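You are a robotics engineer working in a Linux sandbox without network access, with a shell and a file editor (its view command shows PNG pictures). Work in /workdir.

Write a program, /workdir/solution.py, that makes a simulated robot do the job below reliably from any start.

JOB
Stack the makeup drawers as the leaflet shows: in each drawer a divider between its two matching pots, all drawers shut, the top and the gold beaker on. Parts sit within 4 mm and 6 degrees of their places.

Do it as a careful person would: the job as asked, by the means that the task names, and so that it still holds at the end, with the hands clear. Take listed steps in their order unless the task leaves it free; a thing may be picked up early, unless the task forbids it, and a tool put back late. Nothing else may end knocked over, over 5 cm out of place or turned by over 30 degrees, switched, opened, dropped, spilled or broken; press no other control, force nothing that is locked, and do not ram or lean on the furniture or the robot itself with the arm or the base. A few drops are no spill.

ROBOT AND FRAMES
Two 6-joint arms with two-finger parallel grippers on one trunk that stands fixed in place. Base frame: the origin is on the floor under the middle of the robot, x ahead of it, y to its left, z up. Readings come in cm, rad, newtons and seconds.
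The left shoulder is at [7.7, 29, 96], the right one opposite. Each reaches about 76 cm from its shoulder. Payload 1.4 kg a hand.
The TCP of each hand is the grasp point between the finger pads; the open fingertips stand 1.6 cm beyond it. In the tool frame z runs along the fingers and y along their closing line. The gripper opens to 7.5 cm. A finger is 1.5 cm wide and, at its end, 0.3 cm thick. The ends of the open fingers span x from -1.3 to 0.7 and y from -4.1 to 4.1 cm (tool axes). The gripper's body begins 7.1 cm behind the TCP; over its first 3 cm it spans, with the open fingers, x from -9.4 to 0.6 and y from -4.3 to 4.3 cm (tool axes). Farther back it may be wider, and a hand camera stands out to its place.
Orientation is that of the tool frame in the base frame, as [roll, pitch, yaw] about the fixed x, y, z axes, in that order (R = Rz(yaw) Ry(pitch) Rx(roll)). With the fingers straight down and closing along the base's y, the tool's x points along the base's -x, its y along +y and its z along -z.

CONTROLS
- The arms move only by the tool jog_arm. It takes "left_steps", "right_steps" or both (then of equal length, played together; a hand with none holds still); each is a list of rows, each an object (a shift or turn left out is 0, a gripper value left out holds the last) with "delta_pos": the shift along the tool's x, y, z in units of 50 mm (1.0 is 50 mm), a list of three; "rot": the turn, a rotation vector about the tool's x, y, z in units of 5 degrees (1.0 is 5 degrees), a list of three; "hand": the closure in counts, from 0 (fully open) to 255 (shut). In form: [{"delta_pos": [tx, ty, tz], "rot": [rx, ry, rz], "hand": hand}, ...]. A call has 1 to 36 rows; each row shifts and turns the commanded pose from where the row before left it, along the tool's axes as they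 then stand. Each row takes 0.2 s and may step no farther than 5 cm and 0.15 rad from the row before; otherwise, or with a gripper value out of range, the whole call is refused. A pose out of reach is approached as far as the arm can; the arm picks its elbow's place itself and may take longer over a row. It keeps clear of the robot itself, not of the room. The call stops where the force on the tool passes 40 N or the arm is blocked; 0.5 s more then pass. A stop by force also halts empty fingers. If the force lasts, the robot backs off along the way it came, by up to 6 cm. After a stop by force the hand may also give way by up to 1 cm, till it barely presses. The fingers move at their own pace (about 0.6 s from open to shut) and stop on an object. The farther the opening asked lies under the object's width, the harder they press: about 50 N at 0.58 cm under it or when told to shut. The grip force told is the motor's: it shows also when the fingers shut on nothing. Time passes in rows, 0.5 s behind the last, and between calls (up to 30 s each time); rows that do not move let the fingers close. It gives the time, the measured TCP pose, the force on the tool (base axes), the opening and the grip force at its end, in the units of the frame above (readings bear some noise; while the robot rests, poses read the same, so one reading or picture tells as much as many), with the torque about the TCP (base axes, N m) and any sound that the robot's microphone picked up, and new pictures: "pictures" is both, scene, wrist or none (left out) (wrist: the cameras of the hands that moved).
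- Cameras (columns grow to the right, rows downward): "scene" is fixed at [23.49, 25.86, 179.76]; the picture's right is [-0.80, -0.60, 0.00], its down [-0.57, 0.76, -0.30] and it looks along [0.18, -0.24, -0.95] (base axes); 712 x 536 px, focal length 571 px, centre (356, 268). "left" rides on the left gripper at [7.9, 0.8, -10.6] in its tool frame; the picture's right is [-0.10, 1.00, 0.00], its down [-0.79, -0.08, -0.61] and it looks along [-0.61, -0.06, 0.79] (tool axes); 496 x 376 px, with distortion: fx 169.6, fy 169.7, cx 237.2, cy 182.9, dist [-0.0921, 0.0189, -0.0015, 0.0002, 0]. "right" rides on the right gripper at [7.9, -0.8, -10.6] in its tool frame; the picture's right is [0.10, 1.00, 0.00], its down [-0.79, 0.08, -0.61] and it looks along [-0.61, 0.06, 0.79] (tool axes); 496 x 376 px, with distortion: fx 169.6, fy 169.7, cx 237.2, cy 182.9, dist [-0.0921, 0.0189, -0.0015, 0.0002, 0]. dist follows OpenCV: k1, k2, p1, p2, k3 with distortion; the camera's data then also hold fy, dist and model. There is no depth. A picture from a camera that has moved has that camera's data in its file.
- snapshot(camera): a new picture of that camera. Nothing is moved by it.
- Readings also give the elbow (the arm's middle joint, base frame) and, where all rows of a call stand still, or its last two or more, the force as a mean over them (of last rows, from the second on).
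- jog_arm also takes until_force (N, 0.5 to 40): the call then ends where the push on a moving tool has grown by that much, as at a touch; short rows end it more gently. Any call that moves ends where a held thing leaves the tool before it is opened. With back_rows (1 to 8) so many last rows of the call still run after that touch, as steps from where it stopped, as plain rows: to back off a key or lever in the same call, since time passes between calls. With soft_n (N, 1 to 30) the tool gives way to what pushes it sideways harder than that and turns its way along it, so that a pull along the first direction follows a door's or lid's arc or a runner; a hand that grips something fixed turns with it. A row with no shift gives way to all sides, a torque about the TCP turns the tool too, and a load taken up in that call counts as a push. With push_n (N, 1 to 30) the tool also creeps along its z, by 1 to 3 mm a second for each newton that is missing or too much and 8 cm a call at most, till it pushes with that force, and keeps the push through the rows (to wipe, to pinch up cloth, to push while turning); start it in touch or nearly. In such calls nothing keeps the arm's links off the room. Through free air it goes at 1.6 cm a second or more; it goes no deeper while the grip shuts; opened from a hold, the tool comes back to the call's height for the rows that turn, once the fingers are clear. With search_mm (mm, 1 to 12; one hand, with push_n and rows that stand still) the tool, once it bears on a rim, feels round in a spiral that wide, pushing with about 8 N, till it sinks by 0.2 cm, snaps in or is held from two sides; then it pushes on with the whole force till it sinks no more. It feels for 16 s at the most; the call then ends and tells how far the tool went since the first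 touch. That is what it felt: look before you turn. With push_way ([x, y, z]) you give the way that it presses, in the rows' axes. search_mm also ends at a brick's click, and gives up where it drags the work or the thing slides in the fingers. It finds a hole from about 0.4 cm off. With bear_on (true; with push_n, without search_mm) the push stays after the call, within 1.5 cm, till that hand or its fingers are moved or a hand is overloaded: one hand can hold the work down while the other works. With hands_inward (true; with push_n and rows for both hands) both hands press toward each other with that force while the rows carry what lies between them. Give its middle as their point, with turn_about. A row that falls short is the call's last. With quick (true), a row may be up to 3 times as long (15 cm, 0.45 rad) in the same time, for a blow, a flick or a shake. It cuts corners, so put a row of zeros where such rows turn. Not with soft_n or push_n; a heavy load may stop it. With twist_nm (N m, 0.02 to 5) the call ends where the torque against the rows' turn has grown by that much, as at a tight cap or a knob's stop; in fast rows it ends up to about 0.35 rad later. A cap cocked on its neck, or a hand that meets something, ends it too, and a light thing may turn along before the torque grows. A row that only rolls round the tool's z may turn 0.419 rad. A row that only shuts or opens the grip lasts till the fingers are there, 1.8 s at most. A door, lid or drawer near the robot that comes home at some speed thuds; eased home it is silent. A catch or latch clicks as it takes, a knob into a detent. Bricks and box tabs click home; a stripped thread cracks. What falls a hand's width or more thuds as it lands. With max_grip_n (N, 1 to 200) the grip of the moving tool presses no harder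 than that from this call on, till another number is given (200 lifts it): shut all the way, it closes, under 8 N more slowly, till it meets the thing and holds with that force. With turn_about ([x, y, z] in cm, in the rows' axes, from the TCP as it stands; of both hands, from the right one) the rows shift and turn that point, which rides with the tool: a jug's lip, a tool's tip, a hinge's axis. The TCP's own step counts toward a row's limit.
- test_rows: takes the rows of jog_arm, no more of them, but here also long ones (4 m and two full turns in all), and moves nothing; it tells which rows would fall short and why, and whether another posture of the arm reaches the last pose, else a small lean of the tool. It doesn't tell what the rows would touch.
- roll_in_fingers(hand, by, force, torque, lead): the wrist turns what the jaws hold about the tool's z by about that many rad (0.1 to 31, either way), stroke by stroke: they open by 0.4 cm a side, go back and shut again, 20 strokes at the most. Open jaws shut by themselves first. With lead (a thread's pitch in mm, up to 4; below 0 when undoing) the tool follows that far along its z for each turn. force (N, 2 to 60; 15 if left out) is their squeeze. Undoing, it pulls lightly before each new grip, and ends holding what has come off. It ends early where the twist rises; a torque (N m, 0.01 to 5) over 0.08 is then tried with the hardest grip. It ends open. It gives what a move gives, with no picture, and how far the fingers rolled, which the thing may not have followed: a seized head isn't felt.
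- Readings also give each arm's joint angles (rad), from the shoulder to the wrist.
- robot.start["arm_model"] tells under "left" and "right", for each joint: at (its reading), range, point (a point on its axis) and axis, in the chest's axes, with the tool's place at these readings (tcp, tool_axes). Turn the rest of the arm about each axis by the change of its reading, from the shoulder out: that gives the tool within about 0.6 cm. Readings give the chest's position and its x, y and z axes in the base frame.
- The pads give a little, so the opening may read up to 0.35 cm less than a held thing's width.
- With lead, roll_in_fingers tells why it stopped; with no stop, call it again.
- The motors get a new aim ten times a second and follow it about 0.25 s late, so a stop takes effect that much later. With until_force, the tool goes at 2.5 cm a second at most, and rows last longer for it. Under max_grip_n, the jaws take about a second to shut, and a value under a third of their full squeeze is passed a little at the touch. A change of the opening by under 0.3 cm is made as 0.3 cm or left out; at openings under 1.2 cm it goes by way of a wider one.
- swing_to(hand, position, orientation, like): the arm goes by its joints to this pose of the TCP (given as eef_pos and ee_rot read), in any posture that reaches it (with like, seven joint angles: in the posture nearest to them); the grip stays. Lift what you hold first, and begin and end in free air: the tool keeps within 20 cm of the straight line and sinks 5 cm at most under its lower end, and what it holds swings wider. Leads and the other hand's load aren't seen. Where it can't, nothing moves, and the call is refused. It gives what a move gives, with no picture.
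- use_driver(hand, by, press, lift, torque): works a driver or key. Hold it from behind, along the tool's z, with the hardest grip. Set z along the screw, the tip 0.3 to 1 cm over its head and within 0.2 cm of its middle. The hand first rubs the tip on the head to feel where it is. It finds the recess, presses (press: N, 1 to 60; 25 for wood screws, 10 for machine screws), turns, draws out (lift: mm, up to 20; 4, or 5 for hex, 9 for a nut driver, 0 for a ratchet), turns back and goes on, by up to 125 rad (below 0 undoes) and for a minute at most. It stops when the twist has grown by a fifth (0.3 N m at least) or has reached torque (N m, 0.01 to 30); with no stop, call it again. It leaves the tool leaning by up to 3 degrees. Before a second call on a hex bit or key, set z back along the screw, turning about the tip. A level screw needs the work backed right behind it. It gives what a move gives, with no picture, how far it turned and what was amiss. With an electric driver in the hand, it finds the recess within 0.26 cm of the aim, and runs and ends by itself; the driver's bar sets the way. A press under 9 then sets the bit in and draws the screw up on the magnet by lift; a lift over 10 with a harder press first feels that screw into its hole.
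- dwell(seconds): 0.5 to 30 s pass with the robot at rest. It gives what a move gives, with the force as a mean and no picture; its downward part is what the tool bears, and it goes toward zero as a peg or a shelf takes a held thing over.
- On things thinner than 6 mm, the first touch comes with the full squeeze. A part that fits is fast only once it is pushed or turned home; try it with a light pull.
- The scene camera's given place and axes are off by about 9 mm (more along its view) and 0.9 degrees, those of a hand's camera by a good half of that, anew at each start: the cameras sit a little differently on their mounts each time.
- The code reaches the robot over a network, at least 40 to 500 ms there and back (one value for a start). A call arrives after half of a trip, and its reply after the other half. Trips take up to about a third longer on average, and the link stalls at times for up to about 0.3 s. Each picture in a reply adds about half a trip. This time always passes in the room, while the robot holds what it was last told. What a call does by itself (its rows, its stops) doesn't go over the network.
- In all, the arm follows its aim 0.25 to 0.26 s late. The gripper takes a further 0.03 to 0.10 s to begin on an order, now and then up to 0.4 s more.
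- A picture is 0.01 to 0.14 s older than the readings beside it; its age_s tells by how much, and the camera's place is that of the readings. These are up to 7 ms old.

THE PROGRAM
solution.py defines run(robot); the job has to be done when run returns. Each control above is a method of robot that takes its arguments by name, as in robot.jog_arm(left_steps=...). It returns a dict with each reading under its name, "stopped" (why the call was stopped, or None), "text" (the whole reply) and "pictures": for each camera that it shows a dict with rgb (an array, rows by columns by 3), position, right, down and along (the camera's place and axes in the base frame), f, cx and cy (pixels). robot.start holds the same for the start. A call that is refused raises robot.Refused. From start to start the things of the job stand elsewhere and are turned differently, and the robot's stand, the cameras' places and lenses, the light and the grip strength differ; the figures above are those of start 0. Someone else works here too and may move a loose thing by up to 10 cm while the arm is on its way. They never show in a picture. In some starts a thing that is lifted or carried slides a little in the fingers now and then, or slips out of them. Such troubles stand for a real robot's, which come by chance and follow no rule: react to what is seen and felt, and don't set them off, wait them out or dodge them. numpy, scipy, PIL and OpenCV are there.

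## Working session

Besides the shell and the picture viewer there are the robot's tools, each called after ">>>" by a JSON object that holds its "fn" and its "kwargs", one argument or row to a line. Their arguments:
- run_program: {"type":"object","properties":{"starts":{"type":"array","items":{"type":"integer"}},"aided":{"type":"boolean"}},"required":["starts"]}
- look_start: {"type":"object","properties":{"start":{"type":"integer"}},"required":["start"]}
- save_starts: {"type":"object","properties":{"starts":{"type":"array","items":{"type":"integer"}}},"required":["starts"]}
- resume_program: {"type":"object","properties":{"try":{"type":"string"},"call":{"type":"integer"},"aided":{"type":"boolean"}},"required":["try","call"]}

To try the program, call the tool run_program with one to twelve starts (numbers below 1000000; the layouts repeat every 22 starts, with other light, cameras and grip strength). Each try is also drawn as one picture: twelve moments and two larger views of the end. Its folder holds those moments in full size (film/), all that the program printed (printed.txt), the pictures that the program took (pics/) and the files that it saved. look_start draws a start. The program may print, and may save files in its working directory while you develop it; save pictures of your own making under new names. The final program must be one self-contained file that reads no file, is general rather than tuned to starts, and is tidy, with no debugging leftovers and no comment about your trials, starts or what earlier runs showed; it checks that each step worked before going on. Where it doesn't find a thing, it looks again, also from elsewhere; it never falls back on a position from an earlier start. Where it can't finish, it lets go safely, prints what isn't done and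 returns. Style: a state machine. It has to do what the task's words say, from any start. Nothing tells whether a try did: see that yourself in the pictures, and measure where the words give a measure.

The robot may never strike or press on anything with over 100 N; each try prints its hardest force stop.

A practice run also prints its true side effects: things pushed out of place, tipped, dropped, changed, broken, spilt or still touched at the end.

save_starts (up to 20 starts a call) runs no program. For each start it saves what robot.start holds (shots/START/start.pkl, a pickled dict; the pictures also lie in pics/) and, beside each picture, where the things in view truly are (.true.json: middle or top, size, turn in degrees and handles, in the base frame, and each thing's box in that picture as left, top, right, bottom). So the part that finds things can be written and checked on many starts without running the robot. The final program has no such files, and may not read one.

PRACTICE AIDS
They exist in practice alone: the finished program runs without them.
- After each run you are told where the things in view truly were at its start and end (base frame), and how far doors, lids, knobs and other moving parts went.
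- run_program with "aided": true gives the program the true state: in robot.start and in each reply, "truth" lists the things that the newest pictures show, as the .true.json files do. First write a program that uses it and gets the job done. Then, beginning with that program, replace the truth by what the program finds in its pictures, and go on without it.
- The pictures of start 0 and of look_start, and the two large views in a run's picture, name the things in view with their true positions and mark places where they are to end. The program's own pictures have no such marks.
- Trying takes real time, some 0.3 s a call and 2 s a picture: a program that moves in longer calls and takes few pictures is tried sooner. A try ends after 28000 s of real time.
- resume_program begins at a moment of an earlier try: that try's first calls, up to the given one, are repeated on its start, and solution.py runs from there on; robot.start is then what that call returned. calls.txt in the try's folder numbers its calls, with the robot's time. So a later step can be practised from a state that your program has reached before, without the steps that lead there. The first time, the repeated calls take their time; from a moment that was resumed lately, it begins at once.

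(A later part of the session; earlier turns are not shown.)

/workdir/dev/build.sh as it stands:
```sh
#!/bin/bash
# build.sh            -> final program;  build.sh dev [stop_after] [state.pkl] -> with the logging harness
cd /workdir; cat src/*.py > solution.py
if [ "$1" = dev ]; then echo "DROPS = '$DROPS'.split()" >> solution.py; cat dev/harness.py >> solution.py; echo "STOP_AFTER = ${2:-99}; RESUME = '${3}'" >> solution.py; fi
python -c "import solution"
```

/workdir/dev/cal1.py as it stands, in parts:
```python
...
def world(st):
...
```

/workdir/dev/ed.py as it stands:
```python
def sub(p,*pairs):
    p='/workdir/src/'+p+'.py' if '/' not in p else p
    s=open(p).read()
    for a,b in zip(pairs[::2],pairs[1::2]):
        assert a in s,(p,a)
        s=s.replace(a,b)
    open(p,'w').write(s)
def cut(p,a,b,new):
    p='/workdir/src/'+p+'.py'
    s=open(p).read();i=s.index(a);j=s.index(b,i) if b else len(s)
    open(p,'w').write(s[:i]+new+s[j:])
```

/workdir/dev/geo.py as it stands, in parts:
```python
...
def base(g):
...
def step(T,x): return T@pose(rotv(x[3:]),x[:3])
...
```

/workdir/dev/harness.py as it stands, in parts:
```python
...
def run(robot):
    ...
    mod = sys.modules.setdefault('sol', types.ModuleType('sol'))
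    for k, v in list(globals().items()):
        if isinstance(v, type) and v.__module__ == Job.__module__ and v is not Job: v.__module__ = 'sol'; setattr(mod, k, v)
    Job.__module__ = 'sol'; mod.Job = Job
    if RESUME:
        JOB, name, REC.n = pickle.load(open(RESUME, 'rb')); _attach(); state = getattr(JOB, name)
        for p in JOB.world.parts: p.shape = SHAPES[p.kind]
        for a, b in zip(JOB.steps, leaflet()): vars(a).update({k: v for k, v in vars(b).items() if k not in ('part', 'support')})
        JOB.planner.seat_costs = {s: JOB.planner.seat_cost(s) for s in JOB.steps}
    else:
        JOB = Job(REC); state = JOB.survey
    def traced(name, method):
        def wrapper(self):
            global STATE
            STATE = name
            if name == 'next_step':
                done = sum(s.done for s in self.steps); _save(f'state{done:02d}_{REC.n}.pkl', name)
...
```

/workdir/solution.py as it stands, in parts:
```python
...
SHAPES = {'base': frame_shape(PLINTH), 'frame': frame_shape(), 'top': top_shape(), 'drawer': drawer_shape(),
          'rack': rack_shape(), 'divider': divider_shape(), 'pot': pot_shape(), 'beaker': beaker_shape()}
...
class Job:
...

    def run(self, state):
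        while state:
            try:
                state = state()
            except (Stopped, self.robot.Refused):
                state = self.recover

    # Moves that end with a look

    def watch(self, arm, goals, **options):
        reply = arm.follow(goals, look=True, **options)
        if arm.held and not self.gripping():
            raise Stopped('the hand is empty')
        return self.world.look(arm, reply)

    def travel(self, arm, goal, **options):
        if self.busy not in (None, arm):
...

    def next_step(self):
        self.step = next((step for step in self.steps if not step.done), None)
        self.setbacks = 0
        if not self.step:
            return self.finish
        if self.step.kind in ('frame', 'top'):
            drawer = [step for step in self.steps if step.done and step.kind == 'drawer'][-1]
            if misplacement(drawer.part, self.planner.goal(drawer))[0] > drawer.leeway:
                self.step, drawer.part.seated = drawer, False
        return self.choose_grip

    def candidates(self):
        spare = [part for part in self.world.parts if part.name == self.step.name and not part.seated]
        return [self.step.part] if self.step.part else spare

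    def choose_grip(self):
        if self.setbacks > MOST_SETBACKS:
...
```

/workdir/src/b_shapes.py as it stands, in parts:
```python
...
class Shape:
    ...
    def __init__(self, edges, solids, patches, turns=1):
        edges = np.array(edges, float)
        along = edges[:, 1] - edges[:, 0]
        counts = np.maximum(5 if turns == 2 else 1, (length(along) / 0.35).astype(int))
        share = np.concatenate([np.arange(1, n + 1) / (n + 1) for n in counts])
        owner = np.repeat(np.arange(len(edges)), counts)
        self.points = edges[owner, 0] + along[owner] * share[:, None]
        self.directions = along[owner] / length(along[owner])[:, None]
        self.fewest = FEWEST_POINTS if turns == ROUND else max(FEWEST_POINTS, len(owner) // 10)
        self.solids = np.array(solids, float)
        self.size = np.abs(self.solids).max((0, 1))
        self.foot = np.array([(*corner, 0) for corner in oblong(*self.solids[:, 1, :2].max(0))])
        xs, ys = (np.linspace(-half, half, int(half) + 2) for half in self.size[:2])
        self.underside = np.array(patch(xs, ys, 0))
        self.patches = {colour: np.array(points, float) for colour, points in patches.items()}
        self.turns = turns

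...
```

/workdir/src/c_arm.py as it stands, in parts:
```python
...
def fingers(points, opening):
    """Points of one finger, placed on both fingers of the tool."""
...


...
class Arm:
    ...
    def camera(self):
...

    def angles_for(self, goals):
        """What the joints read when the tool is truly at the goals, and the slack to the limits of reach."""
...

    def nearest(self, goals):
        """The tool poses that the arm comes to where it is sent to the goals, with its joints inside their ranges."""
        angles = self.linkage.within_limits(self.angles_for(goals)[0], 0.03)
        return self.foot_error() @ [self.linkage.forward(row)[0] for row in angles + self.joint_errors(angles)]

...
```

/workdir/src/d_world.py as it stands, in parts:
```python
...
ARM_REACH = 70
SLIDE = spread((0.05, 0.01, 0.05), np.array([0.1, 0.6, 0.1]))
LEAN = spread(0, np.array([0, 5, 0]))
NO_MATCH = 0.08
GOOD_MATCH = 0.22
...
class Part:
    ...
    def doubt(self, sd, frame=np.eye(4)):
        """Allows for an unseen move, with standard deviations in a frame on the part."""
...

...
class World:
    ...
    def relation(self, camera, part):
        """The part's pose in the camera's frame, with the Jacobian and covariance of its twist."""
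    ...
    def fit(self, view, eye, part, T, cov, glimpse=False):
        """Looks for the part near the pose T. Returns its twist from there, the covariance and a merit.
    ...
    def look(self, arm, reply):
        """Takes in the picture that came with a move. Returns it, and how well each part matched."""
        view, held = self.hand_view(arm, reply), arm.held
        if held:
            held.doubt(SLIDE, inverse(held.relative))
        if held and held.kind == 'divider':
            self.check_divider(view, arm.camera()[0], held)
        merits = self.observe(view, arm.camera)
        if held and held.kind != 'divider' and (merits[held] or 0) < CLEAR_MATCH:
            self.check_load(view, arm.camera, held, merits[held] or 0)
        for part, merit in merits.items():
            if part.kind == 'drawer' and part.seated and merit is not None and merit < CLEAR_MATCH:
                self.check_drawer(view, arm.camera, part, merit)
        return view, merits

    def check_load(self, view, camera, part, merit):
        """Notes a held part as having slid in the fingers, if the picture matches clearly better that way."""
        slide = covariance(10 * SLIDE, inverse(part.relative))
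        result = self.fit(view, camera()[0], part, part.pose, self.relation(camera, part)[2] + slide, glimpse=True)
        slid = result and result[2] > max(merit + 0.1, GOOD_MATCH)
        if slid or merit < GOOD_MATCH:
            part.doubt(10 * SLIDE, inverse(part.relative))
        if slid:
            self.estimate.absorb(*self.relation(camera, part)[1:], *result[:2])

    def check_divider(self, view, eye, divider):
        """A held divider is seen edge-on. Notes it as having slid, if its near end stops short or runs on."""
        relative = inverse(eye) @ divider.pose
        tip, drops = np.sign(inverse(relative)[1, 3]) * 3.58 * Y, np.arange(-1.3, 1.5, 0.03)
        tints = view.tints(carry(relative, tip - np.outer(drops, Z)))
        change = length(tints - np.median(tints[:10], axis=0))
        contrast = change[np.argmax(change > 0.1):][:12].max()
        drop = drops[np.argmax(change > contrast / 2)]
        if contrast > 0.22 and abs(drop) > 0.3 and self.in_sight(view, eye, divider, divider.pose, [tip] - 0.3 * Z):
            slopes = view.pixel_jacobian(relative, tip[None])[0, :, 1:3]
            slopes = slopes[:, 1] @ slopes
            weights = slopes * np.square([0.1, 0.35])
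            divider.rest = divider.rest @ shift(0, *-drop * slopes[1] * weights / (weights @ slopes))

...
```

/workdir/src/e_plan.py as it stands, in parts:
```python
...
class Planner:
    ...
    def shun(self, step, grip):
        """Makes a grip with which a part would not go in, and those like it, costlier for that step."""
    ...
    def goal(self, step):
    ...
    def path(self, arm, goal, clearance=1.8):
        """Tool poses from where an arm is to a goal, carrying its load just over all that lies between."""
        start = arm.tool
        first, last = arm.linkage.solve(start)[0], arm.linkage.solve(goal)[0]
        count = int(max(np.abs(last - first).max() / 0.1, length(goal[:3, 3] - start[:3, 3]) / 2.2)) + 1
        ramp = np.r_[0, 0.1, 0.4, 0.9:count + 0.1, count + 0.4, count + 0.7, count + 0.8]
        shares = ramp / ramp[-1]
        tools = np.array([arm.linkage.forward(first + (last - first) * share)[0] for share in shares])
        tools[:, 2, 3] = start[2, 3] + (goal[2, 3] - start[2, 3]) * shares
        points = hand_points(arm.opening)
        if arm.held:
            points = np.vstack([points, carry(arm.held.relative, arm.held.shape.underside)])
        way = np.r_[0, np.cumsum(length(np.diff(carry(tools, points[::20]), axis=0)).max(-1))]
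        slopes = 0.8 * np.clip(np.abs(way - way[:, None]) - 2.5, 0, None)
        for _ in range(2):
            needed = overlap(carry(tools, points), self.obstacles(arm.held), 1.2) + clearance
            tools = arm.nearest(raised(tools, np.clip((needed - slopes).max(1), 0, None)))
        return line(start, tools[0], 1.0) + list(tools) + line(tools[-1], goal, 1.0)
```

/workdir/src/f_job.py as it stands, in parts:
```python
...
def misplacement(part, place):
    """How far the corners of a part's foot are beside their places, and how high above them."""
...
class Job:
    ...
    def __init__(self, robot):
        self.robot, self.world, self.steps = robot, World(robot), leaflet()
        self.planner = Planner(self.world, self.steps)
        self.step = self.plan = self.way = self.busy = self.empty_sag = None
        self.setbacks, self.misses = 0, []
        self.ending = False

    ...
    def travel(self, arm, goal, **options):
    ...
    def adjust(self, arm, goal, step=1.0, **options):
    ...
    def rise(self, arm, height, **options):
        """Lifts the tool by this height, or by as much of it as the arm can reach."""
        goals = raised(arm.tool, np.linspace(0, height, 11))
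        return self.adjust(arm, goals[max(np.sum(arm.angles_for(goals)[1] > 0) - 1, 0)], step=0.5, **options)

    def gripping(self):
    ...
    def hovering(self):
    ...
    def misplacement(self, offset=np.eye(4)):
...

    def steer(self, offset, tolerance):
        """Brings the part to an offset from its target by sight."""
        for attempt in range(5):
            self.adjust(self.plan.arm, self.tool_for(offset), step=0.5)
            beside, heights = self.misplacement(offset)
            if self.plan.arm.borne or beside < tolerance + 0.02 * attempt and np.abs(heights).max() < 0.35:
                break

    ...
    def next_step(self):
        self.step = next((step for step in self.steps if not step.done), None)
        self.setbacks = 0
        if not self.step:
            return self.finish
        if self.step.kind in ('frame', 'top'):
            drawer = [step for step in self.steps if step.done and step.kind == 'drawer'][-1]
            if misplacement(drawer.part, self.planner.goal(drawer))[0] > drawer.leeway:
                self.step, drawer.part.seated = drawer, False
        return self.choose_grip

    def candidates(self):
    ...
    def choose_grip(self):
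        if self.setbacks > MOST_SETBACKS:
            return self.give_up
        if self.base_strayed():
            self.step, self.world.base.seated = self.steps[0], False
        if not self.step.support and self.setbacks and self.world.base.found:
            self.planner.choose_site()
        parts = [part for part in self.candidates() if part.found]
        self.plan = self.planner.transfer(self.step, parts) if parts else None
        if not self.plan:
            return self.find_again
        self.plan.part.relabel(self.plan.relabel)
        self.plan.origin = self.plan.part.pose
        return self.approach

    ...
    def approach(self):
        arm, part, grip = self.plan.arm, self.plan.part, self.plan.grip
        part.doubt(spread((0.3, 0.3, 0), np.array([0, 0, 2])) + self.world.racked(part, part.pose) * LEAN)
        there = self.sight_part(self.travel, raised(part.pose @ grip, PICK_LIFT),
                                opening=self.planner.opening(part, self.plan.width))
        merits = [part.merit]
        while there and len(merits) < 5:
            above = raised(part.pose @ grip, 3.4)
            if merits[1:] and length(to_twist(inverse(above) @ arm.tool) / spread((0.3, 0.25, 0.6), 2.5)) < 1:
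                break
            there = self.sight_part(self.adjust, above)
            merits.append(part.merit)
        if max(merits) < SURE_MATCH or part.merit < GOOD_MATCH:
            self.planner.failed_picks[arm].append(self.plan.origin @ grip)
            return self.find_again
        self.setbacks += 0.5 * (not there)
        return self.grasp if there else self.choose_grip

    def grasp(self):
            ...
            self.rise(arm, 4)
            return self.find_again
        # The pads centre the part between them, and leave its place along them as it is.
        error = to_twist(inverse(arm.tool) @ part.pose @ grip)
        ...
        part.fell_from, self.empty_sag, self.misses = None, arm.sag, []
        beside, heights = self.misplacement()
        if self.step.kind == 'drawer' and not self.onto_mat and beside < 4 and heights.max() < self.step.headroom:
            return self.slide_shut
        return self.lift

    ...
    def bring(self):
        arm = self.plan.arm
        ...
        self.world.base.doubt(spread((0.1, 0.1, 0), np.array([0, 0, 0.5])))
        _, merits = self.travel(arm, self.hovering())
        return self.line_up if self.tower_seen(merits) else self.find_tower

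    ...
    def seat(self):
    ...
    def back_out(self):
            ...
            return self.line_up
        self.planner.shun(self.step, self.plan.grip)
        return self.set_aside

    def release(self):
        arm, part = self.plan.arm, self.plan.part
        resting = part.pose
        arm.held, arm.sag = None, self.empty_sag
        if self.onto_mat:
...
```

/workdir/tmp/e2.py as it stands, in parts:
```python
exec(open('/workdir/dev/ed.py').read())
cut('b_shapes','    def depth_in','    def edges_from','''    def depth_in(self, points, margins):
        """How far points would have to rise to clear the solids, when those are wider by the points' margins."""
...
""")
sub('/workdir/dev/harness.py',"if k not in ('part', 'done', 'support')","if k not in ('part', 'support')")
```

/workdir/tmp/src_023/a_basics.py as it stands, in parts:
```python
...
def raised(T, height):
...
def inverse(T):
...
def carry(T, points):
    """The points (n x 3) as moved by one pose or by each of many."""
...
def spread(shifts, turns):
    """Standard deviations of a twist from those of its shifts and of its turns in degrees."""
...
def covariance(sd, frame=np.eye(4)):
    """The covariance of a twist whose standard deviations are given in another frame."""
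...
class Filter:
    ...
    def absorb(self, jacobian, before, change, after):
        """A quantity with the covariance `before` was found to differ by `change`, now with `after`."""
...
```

View /workdir/tmp/s.png

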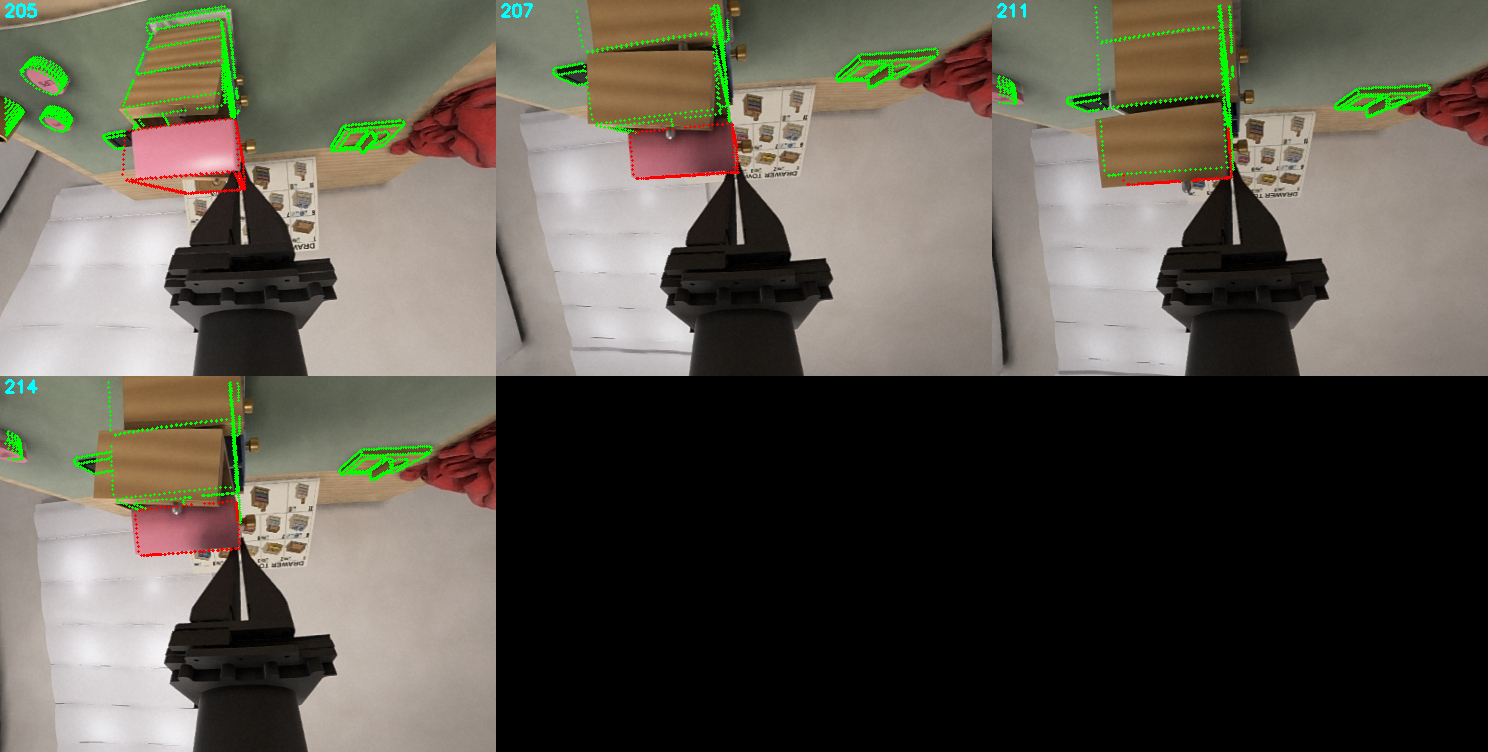

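```bash
cd /workdir; cp -r src tmp/src_025; python - <<'E'
exec(open('/workdir/dev/ed.py').read())
sub('c_arm',
"""    def nearest(self, goals):
""",'''    def highest(self, goal, height, slack=0.0):
        """The goal raised by this height, or by as much of it as the arm can reach."""
        goals = raised(goal, np.linspace(0, height, 11))
        return goals[max(np.sum(self.angles_for(goals)[1] > slack) - 1, 0)]

    def nearest(self, goals):
''')
sub('b_shapes',
"""        self.foot = np.array(""","""        # How much lower the part may hang after a slide in the fingers.
        self.sway = 0.35 * self.size[:2].max()
        self.foot = np.array(""")
sub('e_plan',
"""            points = np.vstack([points, carry(arm.held.relative, arm.held.shape.underside)])
""","""            points = np.vstack([points, carry(arm.held.relative, arm.held.shape.underside)])
            clearance += arm.held.shape.sway
""")
cut('d_world',"    def check_load(self","    def check_divider(self",'''    def check_load(self, view, camera, part, merit):
        """Notes a held part as having slid in the fingers, as long as the picture matches clearly better that way."""
        for _ in range(3):
            slide = covariance(SLIP, inverse(part.relative))
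            result = self.fit(view, camera()[0], part, part.pose, self.relation(camera, part)[2] + slide, glimpse=True)
            slid = result and result[2] > max(merit + 0.1, GOOD_MATCH)
            if slid or merit < GOOD_MATCH:
                part.doubt(SLIP, inverse(part.relative))
            if not slid:
                return
            self.estimate.absorb(*self.relation(camera, part)[1:], *result[:2])
            merit = result[2]

''')
sub('d_world',
"""SLIDE = spread((0.05, 0.01, 0.05), np.array([0.1, 0.6, 0.1]))
""","""# How far a held part may move in the tool's frame between two pictures: as a rule, and at worst.
CREEP = spread((0.05, 0.01, 0.05), np.array([0.1, 0.6, 0.1]))
SLIP = spread((0.5, 0.1, 0.5), np.array([1, 10, 1]))
""","held.doubt(SLIDE,","held.doubt(CREEP,")
sub('f_job',
"""        \"\"\"Lifts the tool by this height, or by as much of it as the arm can reach.\"\"\"
        goals = raised(arm.tool, np.linspace(0, height, 11))
        return self.adjust(arm, goals[max(np.sum(arm.angles_for(goals)[1] > 0) - 1, 0)], step=0.5, **options)
""","""        return self.adjust(arm, arm.highest(arm.tool, height), step=0.5, **options)
""",
"""        _, merits = self.travel(arm, self.hovering())
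        return self.line_up if""","""        _, merits = self.travel(arm, arm.highest(self.hovering(), arm.held.shape.sway, 0.06))
        return self.line_up if""",
"""        self.setbacks, self.misses = 0, []
""","""        self.setbacks, self.most_done, self.misses = 0, 0, []
""",
"""        self.step = next((step for step in self.steps if not step.done), None)
        self.setbacks = 0
        if not self.step:
            return self.finish
        if self.step.kind in ('frame', 'top'):
            drawer = [step for step in self.steps if step.done and step.kind == 'drawer'][-1]
            if misplacement(drawer.part, self.planner.goal(drawer))[0] > drawer.leeway:
                self.step, drawer.part.seated = drawer, False
        return self.choose_grip
""","""        done = [step for step in self.steps if step.done]
        if len(done) == len(self.steps):
            return self.finish
        if len(done) > self.most_done:
            self.setbacks, self.most_done = 0, len(done)
        if self.steps[len(done)].kind in ('frame', 'top'):
            drawer = [step for step in done if step.kind == 'drawer'][-1]
            drawer.part.seated = misplacement(drawer.part, self.planner.goal(drawer))[0] < drawer.leeway
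        return self.choose_grip
""",
"""            self.step, self.world.base.seated = self.steps[0], False
""","""            self.world.base.seated = False
        self.step = next(step for step in self.steps if not step.done)
""",
"""        self.setbacks += 0.5 * (not there)
        return self.grasp if there else self.choose_grip
""","""        if not there:
            self.setbacks += 0.5
            return self.choose_grip
        return self.check if part.holder is self.world.base and self.home() else self.grasp
""",
"""        beside, heights = self.misplacement()
        home = beside < step.leeway and -1 < heights.mean() and heights.max() < step.headroom
        if self.plan.spot is not None or step.support and not home:
""","""        if self.plan.spot is not None or step.support and not self.home():
""",
"""    def steer(self, offset, tolerance):
""",'''    def home(self):
        """Whether the part is in its seat."""
        beside, heights = misplacement(self.plan.part, self.planner.goal(self.step))
        return beside < self.step.leeway and -1 < heights.mean() and heights.max() < self.step.headroom

    def steer(self, offset, tolerance):
''',
"""        self.planner.shun(self.step, self.plan.grip)
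""","""        self.planner.shun(self.step, self.plan.grip)
        below = self.step.support.part
        if self.step.kind in ('drawer', 'beaker') and below is not self.world.base:
            # The part below is still empty, and may have been knocked off its pins.
            below.seated = False
            below.doubt(spread((0.8, 0.8, 0.3), 4))
""")
E
sed -n '/def base_strayed/,/+3p/p' src/f_job.py | head -4; grep -n "self.step is\|if self.step\b\|done" src/f_job.py src/e_plan.py | cut -c1-150; ls runs/025_start186/*.pkl | tail -4
```

```text
    def base_strayed(self):
        """Whether the base has been moved off its site while it was still empty."""
        return self.step is self.steps[1] and misplacement(self.world.base, self.planner.site)[0] > 3

src/f_job.py:25:        self.setbacks, self.most_done, self.misses = 0, 0, []
src/f_job.py:122:        return any((merits.get(step.part) or 0) > SURE_MATCH for step in self.steps if step.done)
src/f_job.py:126:        return self.step is self.steps[1] and misplacement(self.world.base, self.planner.site)[0] > 3
src/f_job.py:172:        twists *= (1, 0.3 if self.step.kind == 'divider' else 1, 0, 0, 0, 0.06)
src/f_job.py:186:        done = [step for step in self.steps if step.done]
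src/f_job.py:187:        if len(done) == len(self.steps):
src/f_job.py:189:        if len(done) > self.most_done:
src/f_job.py:190:            self.setbacks, self.most_done = 0, len(done)
src/f_job.py:191:        if self.steps[len(done)].kind in ('frame', 'top'):
src/f_job.py:192:            drawer = [step for step in done if step.kind == 'drawer'][-1]
src/f_job.py:198:        return [self.step.part] if self.step.part else spare
src/f_job.py:205:        self.step = next(step for step in self.steps if not step.done)
src/f_job.py:270:        if self.step.kind == 'drawer' and not self.onto_mat and beside < 4 and heights.max() < self.step.headroom:
src/f_job.py:331:            if self.step.kind in ('frame', 'top', 'beaker'):
src/f_job.py:375:        if self.step.kind in ('drawer', 'beaker') and below is not self.world.base:
src/f_job.py:424:            return self.choose_grip if self.step else self.survey
src/f_job.py:470:        undone = [str(step) for step in self.steps if not step.done]
src/f_job.py:471:        if undone:
src/f_job.py:472:            print('Not done:', ', '.join(undone))
src/e_plan.py:89:    def done(self):
src/e_plan.py:269:        later = [other for other in self.steps if other.name == step.name and other is not step and not other.done]
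src/e_plan.py:310:        tower = [(done.part.shape, done.part.pose) for done in self.steps if done.done]
src/e_plan.py:348:        frame = [step.part for step in self.steps if step.done and step.kind in ('base', 'frame', 'top')][-1]
runs/025_start186/state09_171.pkl
runs/025_start186/state10_184.pkl
runs/025_start186/state11_198.pkl
runs/025_start186/trace.pkl
```

```bash
cd /workdir; python - <<'E'
exec(open('/workdir/dev/ed.py').read())
cut('f_job',"    def next_step(self):","    def candidates(self):",'''    def next_step(self):
        undone = self.undone()
        if not undone:
            return self.finish
        if len(undone) < self.fewest_undone:
            self.setbacks, self.fewest_undone = 0, len(undone)
        if undone[0].kind in ('frame', 'top'):
            drawer = [step for step in self.steps if step.done and step.kind == 'drawer'][-1]
            drawer.part.seated = misplacement(drawer.part, self.planner.goal(drawer))[0] < drawer.leeway
        return self.choose_grip

''')
sub('f_job',
"self.setbacks, self.most_done, self.misses = 0, 0, []","self.setbacks, self.fewest_undone, self.misses = 0, np.inf, []",
"        self.step = next(step for step in self.steps if not step.done)\n","        self.step = self.undone()[0]\n",
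"""    def candidates(self):
        spare = [part for part in self.world.parts if part.name == self.step.name and not part.seated]
        return [self.step.part] if self.step.part else spare

""","",
"""    # Moves that end with a look
""","""    def undone(self):
        return [step for step in self.steps if not step.done]

    def candidates(self):
        spare = [part for part in self.world.parts if part.name == self.step.name and not part.seated]
        return [self.step.part] if self.step.part else spare

    # Moves that end with a look
""",
"""        undone = [str(step) for step in self.steps if not step.done]
        if undone:
            print('Not done:', ', '.join(undone))
""","""        if self.undone():
            print('Not done:', ', '.join(map(str, self.undone())))
""",
"""        return self.check if part.holder is self.world.base and self.home() else self.grasp
""","""        stacked = part.kind in ('frame', 'top') and part.holder is self.world.base
        return self.check if stacked and self.home() else self.grasp
""")
sub('/workdir/dev/harness.py',"        JOB.planner.seat_costs = {","        JOB.misses = []; JOB.fewest_undone = 99; JOB.ending = False\n        JOB.planner.seat_costs = {")
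E
dev/build.sh dev 13 /workdir/runs/025_start186/state11_198.pkl; cat >> solution.py <<'E'
for _s in SHAPES.values(): _s.sway = 0
E
tail -3 solution.py
```

```text
    pickle.dump((TRACE, REC.calls), open('trace.pkl', 'wb'))
STOP_AFTER = 13; RESUME = '/workdir/runs/025_start186/state11_198.pkl'
for _s in SHAPES.values(): _s.sway = 0
```

>>> {"fn": "resume_program", "kwargs": {
  "try": "025_start186",
  "call": 198,
  "aided": true
}}

```text
start 186: the program ran to its end; ended at 1174 s after 133 calls; force stops 0; side effects: none; picture: runs/026_start186/film.png
truly, at the start (base frame, cm): drawer tower base middle [50.9, -14.5, 78.1], turned 87.0 degrees; makeup drawer middle [50.3, 24.6, 76.6], turned -89.0 degrees; drawer divider middle [55.4, -27.8, 76.7], turned -89.0 degrees; face balm pot middle [39.6, -25.2, 76.1], turned -143.0 degrees; face balm pot middle [46.4, -33.9, 76.1], turned -89.0 degrees; stacking frame middle [65.0, 7.6, 77.5], turned 112.0 degrees; makeup drawer middle [51.4, 7.1, 76.6], turned -89.0 degrees; drawer divider middle [55.4, -31.8, 76.7], turned -89.0 degrees; eye shadow pot middle [39.5, -41.0, 76.1], turned -89.0 degrees; eye shadow pot middle [46.3, -26.9, 76.1], turned -89.0 degrees; stacking frame middle [34.3, 9.8, 77.5], turned -16.0 degrees; makeup drawer middle [38.4, 22.5, 76.6], turned -180.0 degrees; drawer divider middle [55.5, -35.8, 76.7], turned -89.0 degrees; lip balm pot middle [39.4, -34.0, 76.1], turned -89.0 degrees; lip balm pot middle [46.5, -40.9, 76.1], turned -89.0 degrees; tower top middle [63.6, 24.8, 76.7], turned -89.0 degrees
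truly, at the end (base frame, cm): drawer tower base middle [44.3, -10.8, 78.1], turned 177.0 degrees; makeup drawer middle [44.4, -9.8, 78.3], turned 177.0 degrees; drawer divider middle [55.4, -27.7, 76.7], turned -89.0 degrees; face balm pot middle [47.1, -10.8, 78.2], turned -155.0 degrees; face balm pot middle [41.4, -10.5, 78.2], turned -83.0 degrees; stacking frame middle [44.3, -10.8, 83.3], turned 177.0 degrees; makeup drawer middle [44.3, -9.5, 82.9], turned 177.0 degrees; eye shadow pot middle [41.3, -10.8, 82.8], turned -60.0 degrees; eye shadow pot middle [47.0, -11.1, 82.8], turned -95.0 degrees; stacking frame middle [43.3, -5.8, 87.6], turned 179.0 degrees; makeup drawer middle [43.6, 6.5, 76.6], turned 179.0 degrees; drawer divider middle [44.2, -10.3, 83.0], turned 177.0 degrees; lip balm pot middle [39.5, -34.0, 76.1], turned -89.0 degrees; lip balm pot middle [46.6, -40.9, 76.1], turned -89.0 degrees; tower top middle [63.7, 24.8, 76.7], turned -89.0 degrees; brush beaker middle [43.2, -48.5, 78.3], turned -89.0 degrees
Not done: wood frame at 10 cm, pink drawer at 11 cm, white divider at 11 cm, pink pot at 11 cm, pink pot at 11 cm, wood top at 15 cm, gold beaker at 16 cm
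```

```bash
cd /workdir/runs; grep -vE ' (line_up|enter|back_ou|stand_o) ' 026_start186/log.txt | cut -c1-150 | sed -E 's/ Fz\S+ off\S+//' | sed -n '5,48p'
```

```text
 #204 lift l w0.23 P@g 55.1 -325.5 -76.3/-3.2 -0.2 1.4 hand -0.1 -0.0 2.5/-0.3 0.6 -0.3 TRUE 61.7 -322.8 -76.5 1 t3 | dr*61
 #205 bring l w0.23 P@g 3.1 -30.5 65.3/-4.3 -19.3 5.0 hand 0.4 -0.4 3.4/-1.2 21.9 -0.9 TRUE -1.6 -69.9 43.5 7 t31 | dr*11 fr14 fr19 dr28 ba
FIND_TOWER 
 #206 find_to l w0.23 P@g 8.9 -25.1 67.3/-4.3 -21.0 4.4 TRUE 7.7 -43.4 52.5 8 t32 | dr*48 fr23 fr20 dr18 ba16 dr10
 #207 find_to l w0.23 P@g 4.0 3.1 75.7/0.3 -2.8 -1.6 TRUE 4.5 -10.5 64.5 0 t12 | dr*58 fr22 dr28
 #208 find_to l w0.23 P@g 2.4 -2.2 66.8/0.2 -0.6 -0.3 TRUE 2.7 -15.7 55.5 1 t9 | dr*62 fr21 dr29
 #222 seat l w0.23 P@g 7.3 -0.1 22.3/-0.1 3.8 -0.3 TRUE -0.2 -11.8 1.5 0 t6 | fr31 dr*10 ba30
 #223 seat l w0.23 P@g 6.9 2.1 14.4/-0.1 1.2 -0.9 TRUE -0.2 -10.8 0.5 0 t4 | fr24 dr*64 fr28 ba21 dr31
 #224 seat l w0.23 P@g 6.5 2.8 14.1/0.2 1.3 -1.5 TRUE -0.2 -11.8 0.5 0 t3 | fr25 dr*63 ba23
SET_ASIDE 
 #227 bring l w0.23 P@g 4.2 -3.5 15.4/-0.8 -1.9 0.1 hand -0.0 -0.5 15.2/0.3 30.1 0.5 | dr*47 fr18
 #231 release l w1.33 P@g -1.9 4.5 0.1/0.1 -0.2 0.1 | dr*59 fr16
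APPROACH pink drawer at 11 cm right at [43.19  7.05 74.81] lean 0 yaw -180 grip [ 3.38 -3.75  2.81] tilt 19 cost 1.1 spot None
 #233 approac r w1.87 T@g -8.3 5.4 56.1/0.2 -0.6 -0.0 | dr*57 fr11 dr32 ba22
 #234 approac r w1.87 T@g -0.7 3.2 32.4/0.0 -0.7 0.0 | dr*55 fr31 dr33 ba22
 #235 approac r w1.87 T@g -0.2 0.8 34.3/0.1 -0.1 0.4 | dr*56 fr34 ba26
 #236 grasp r w1.87 T@g 0.5 0.6 1.7/-0.2 0.3 0.0 | dr*53 ba28
 #238 lift r w0.26 P@g 8.8 -161.2 -79.7/0.7 -0.6 0.4 hand -0.5 0.3 1.6/0.5 0.1 0.2 TRUE 5.4 -176.8 -84.5 3 t1 | dr*55 fr38 dr32 ba22
 #239 bring r w0.26 P@g -1.5 -1.9 71.9/0.2 0.3 0.5 hand -0.6 0.2 1.8/0.6 0.2 0.3 TRUE -5.8 -17.1 65.5 2 t0 | dr*48 fr25 fr32 ba18
 #245 seat r w0.26 P@g 2.9 -3.0 7.8/-0.3 -0.1 -0.1 TRUE -0.1 -15.8 4.5 0 t1 | fr27 dr*42 fr33 ba18
 #246 seat r w0.26 P@g 3.7 -3.5 8.1/-0.4 -0.2 0.2 TRUE 0.9 -15.8 3.5 0 t0 | fr27 dr*42 fr32 ba24
 #247 seat r w0.26 P@g 2.9 -4.3 7.0/-0.3 -0.5 0.6 TRUE -0.1 -14.8 3.5 0 t1 | fr21 dr*42 fr33 ba32
 #251 seat r w0.26 P@g 0.4 -4.8 8.7/-0.3 0.8 0.1 TRUE -1.0 -18.9 1.5 0 t1 | fr20 dr*46 ba34
 #252 seat r w0.26 P@g -0.1 -5.0 9.6/-0.9 0.8 0.4 TRUE -1.0 -17.9 1.5 0 t1 | fr24 dr*45 ba32
 #253 seat r w0.26 P@g -0.5 -4.6 9.0/-0.5 0.9 0.5 TRUE -1.0 -17.9 1.5 0 t0 | fr20 dr*43 fr34 ba31
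 #257 seat r w0.26 P@g -0.3 -5.4 9.3/-0.3 1.1 0.2 TRUE -1.0 -18.9 1.5 0 t1 | fr22 dr*45 ba33
 #258 seat r w0.26 P@g -0.1 -5.6 9.6/-0.8 0.8 0.5 TRUE -1.0 -18.9 1.5 0 t1 | fr23 dr*46 ba33
 #259 seat r w0.26 P@g -0.6 -5.0 9.1/-0.9 1.1 0.6 TRUE -1.0 -18.9 1.5 0 t1 | fr18 dr*45 fr34 ba31
SET_ASIDE 
 #270 bring r w0.23 P@g 0.7 -2.6 19.0/-0.1 -0.1 0.1 hand 0.1 0.4 6.1/0.6 5.1 0.1 | dr*58 fr35 ba28
 #274 release r w1.35 P@g 2.0 1.1 -0.2/0.1 -0.1 -0.1 | dr*56 fr38 ba28
APPROACH wood frame at 10 cm right at [ 43.56 -10.12  85.49] lean 2 yaw 178 grip [0.7  3.95 3.42] tilt 10 cost 0.0 spot None
 #275 approac r w1.74 T@g 3.2 -2.1 51.4/0.7 0.5 0.4 | fr*23 fr30 ba12 dr35 po18
 #276 approac r w1.74 T@g 1.7 -2.5 34.1/-0.4 0.1 0.3 | fr*24 fr25 ba10 po19 di30
FIND_AGAIN 
 #279 find_ag r w7.49 | fr39 dr7 po2 po2 fr*-0 di2 dr30
 #280 find_ag r w7.49 | fr26 dr2 fr*0 po2 po1 di1
 #283 find_ag l w7.49 | 
 #284 find_ag l w7.49 | fr33 dr8 po2 di-1 po2
 #286 find_ag r w7.49 | 
 #287 find_ag r w7.49 | 
 #289 find_ag l w7.49 | 
 #290 find_ag l w7.49 | fr33 dr20
 #292 find_ag r w7.49 | fr22 dr2 po3 po2 di1 fr*0
```

```bash
cd /workdir; ls; ls runs | tail -20; cat dev/build.sh; wc -l src/*.py
```

```text
dev
pics
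runs
shots
solution.py
src
start0
tmp
024_start177
024_start178
024_start179
024_start180
024_start181
024_start182
024_start183
025_start184
025_start185
025_start186
025_start187
025_start188
025_start189
025_start190
025_start191
025_start192
025_start193
025_start194
025_start195
026_start186
#!/bin/bash
# build.sh            -> final program;  build.sh dev [stop_after] [state.pkl] -> with the logging harness
cd /workdir; cat src/*.py > solution.py
if [ "$1" = dev ]; then echo "DROPS = '$DROPS'.split()" >> solution.py; cat dev/harness.py >> solution.py; echo "STOP_AFTER = ${2:-99}; RESUME = '${3}'" >> solution.py; fi
python -c "import solution"
   145 src/a_basics.py
   174 src/b_shapes.py
   177 src/b_view.py
   231 src/c_arm.py
   478 src/d_world.py
   376 src/e_plan.py
   480 src/f_job.py
  2061 total
```

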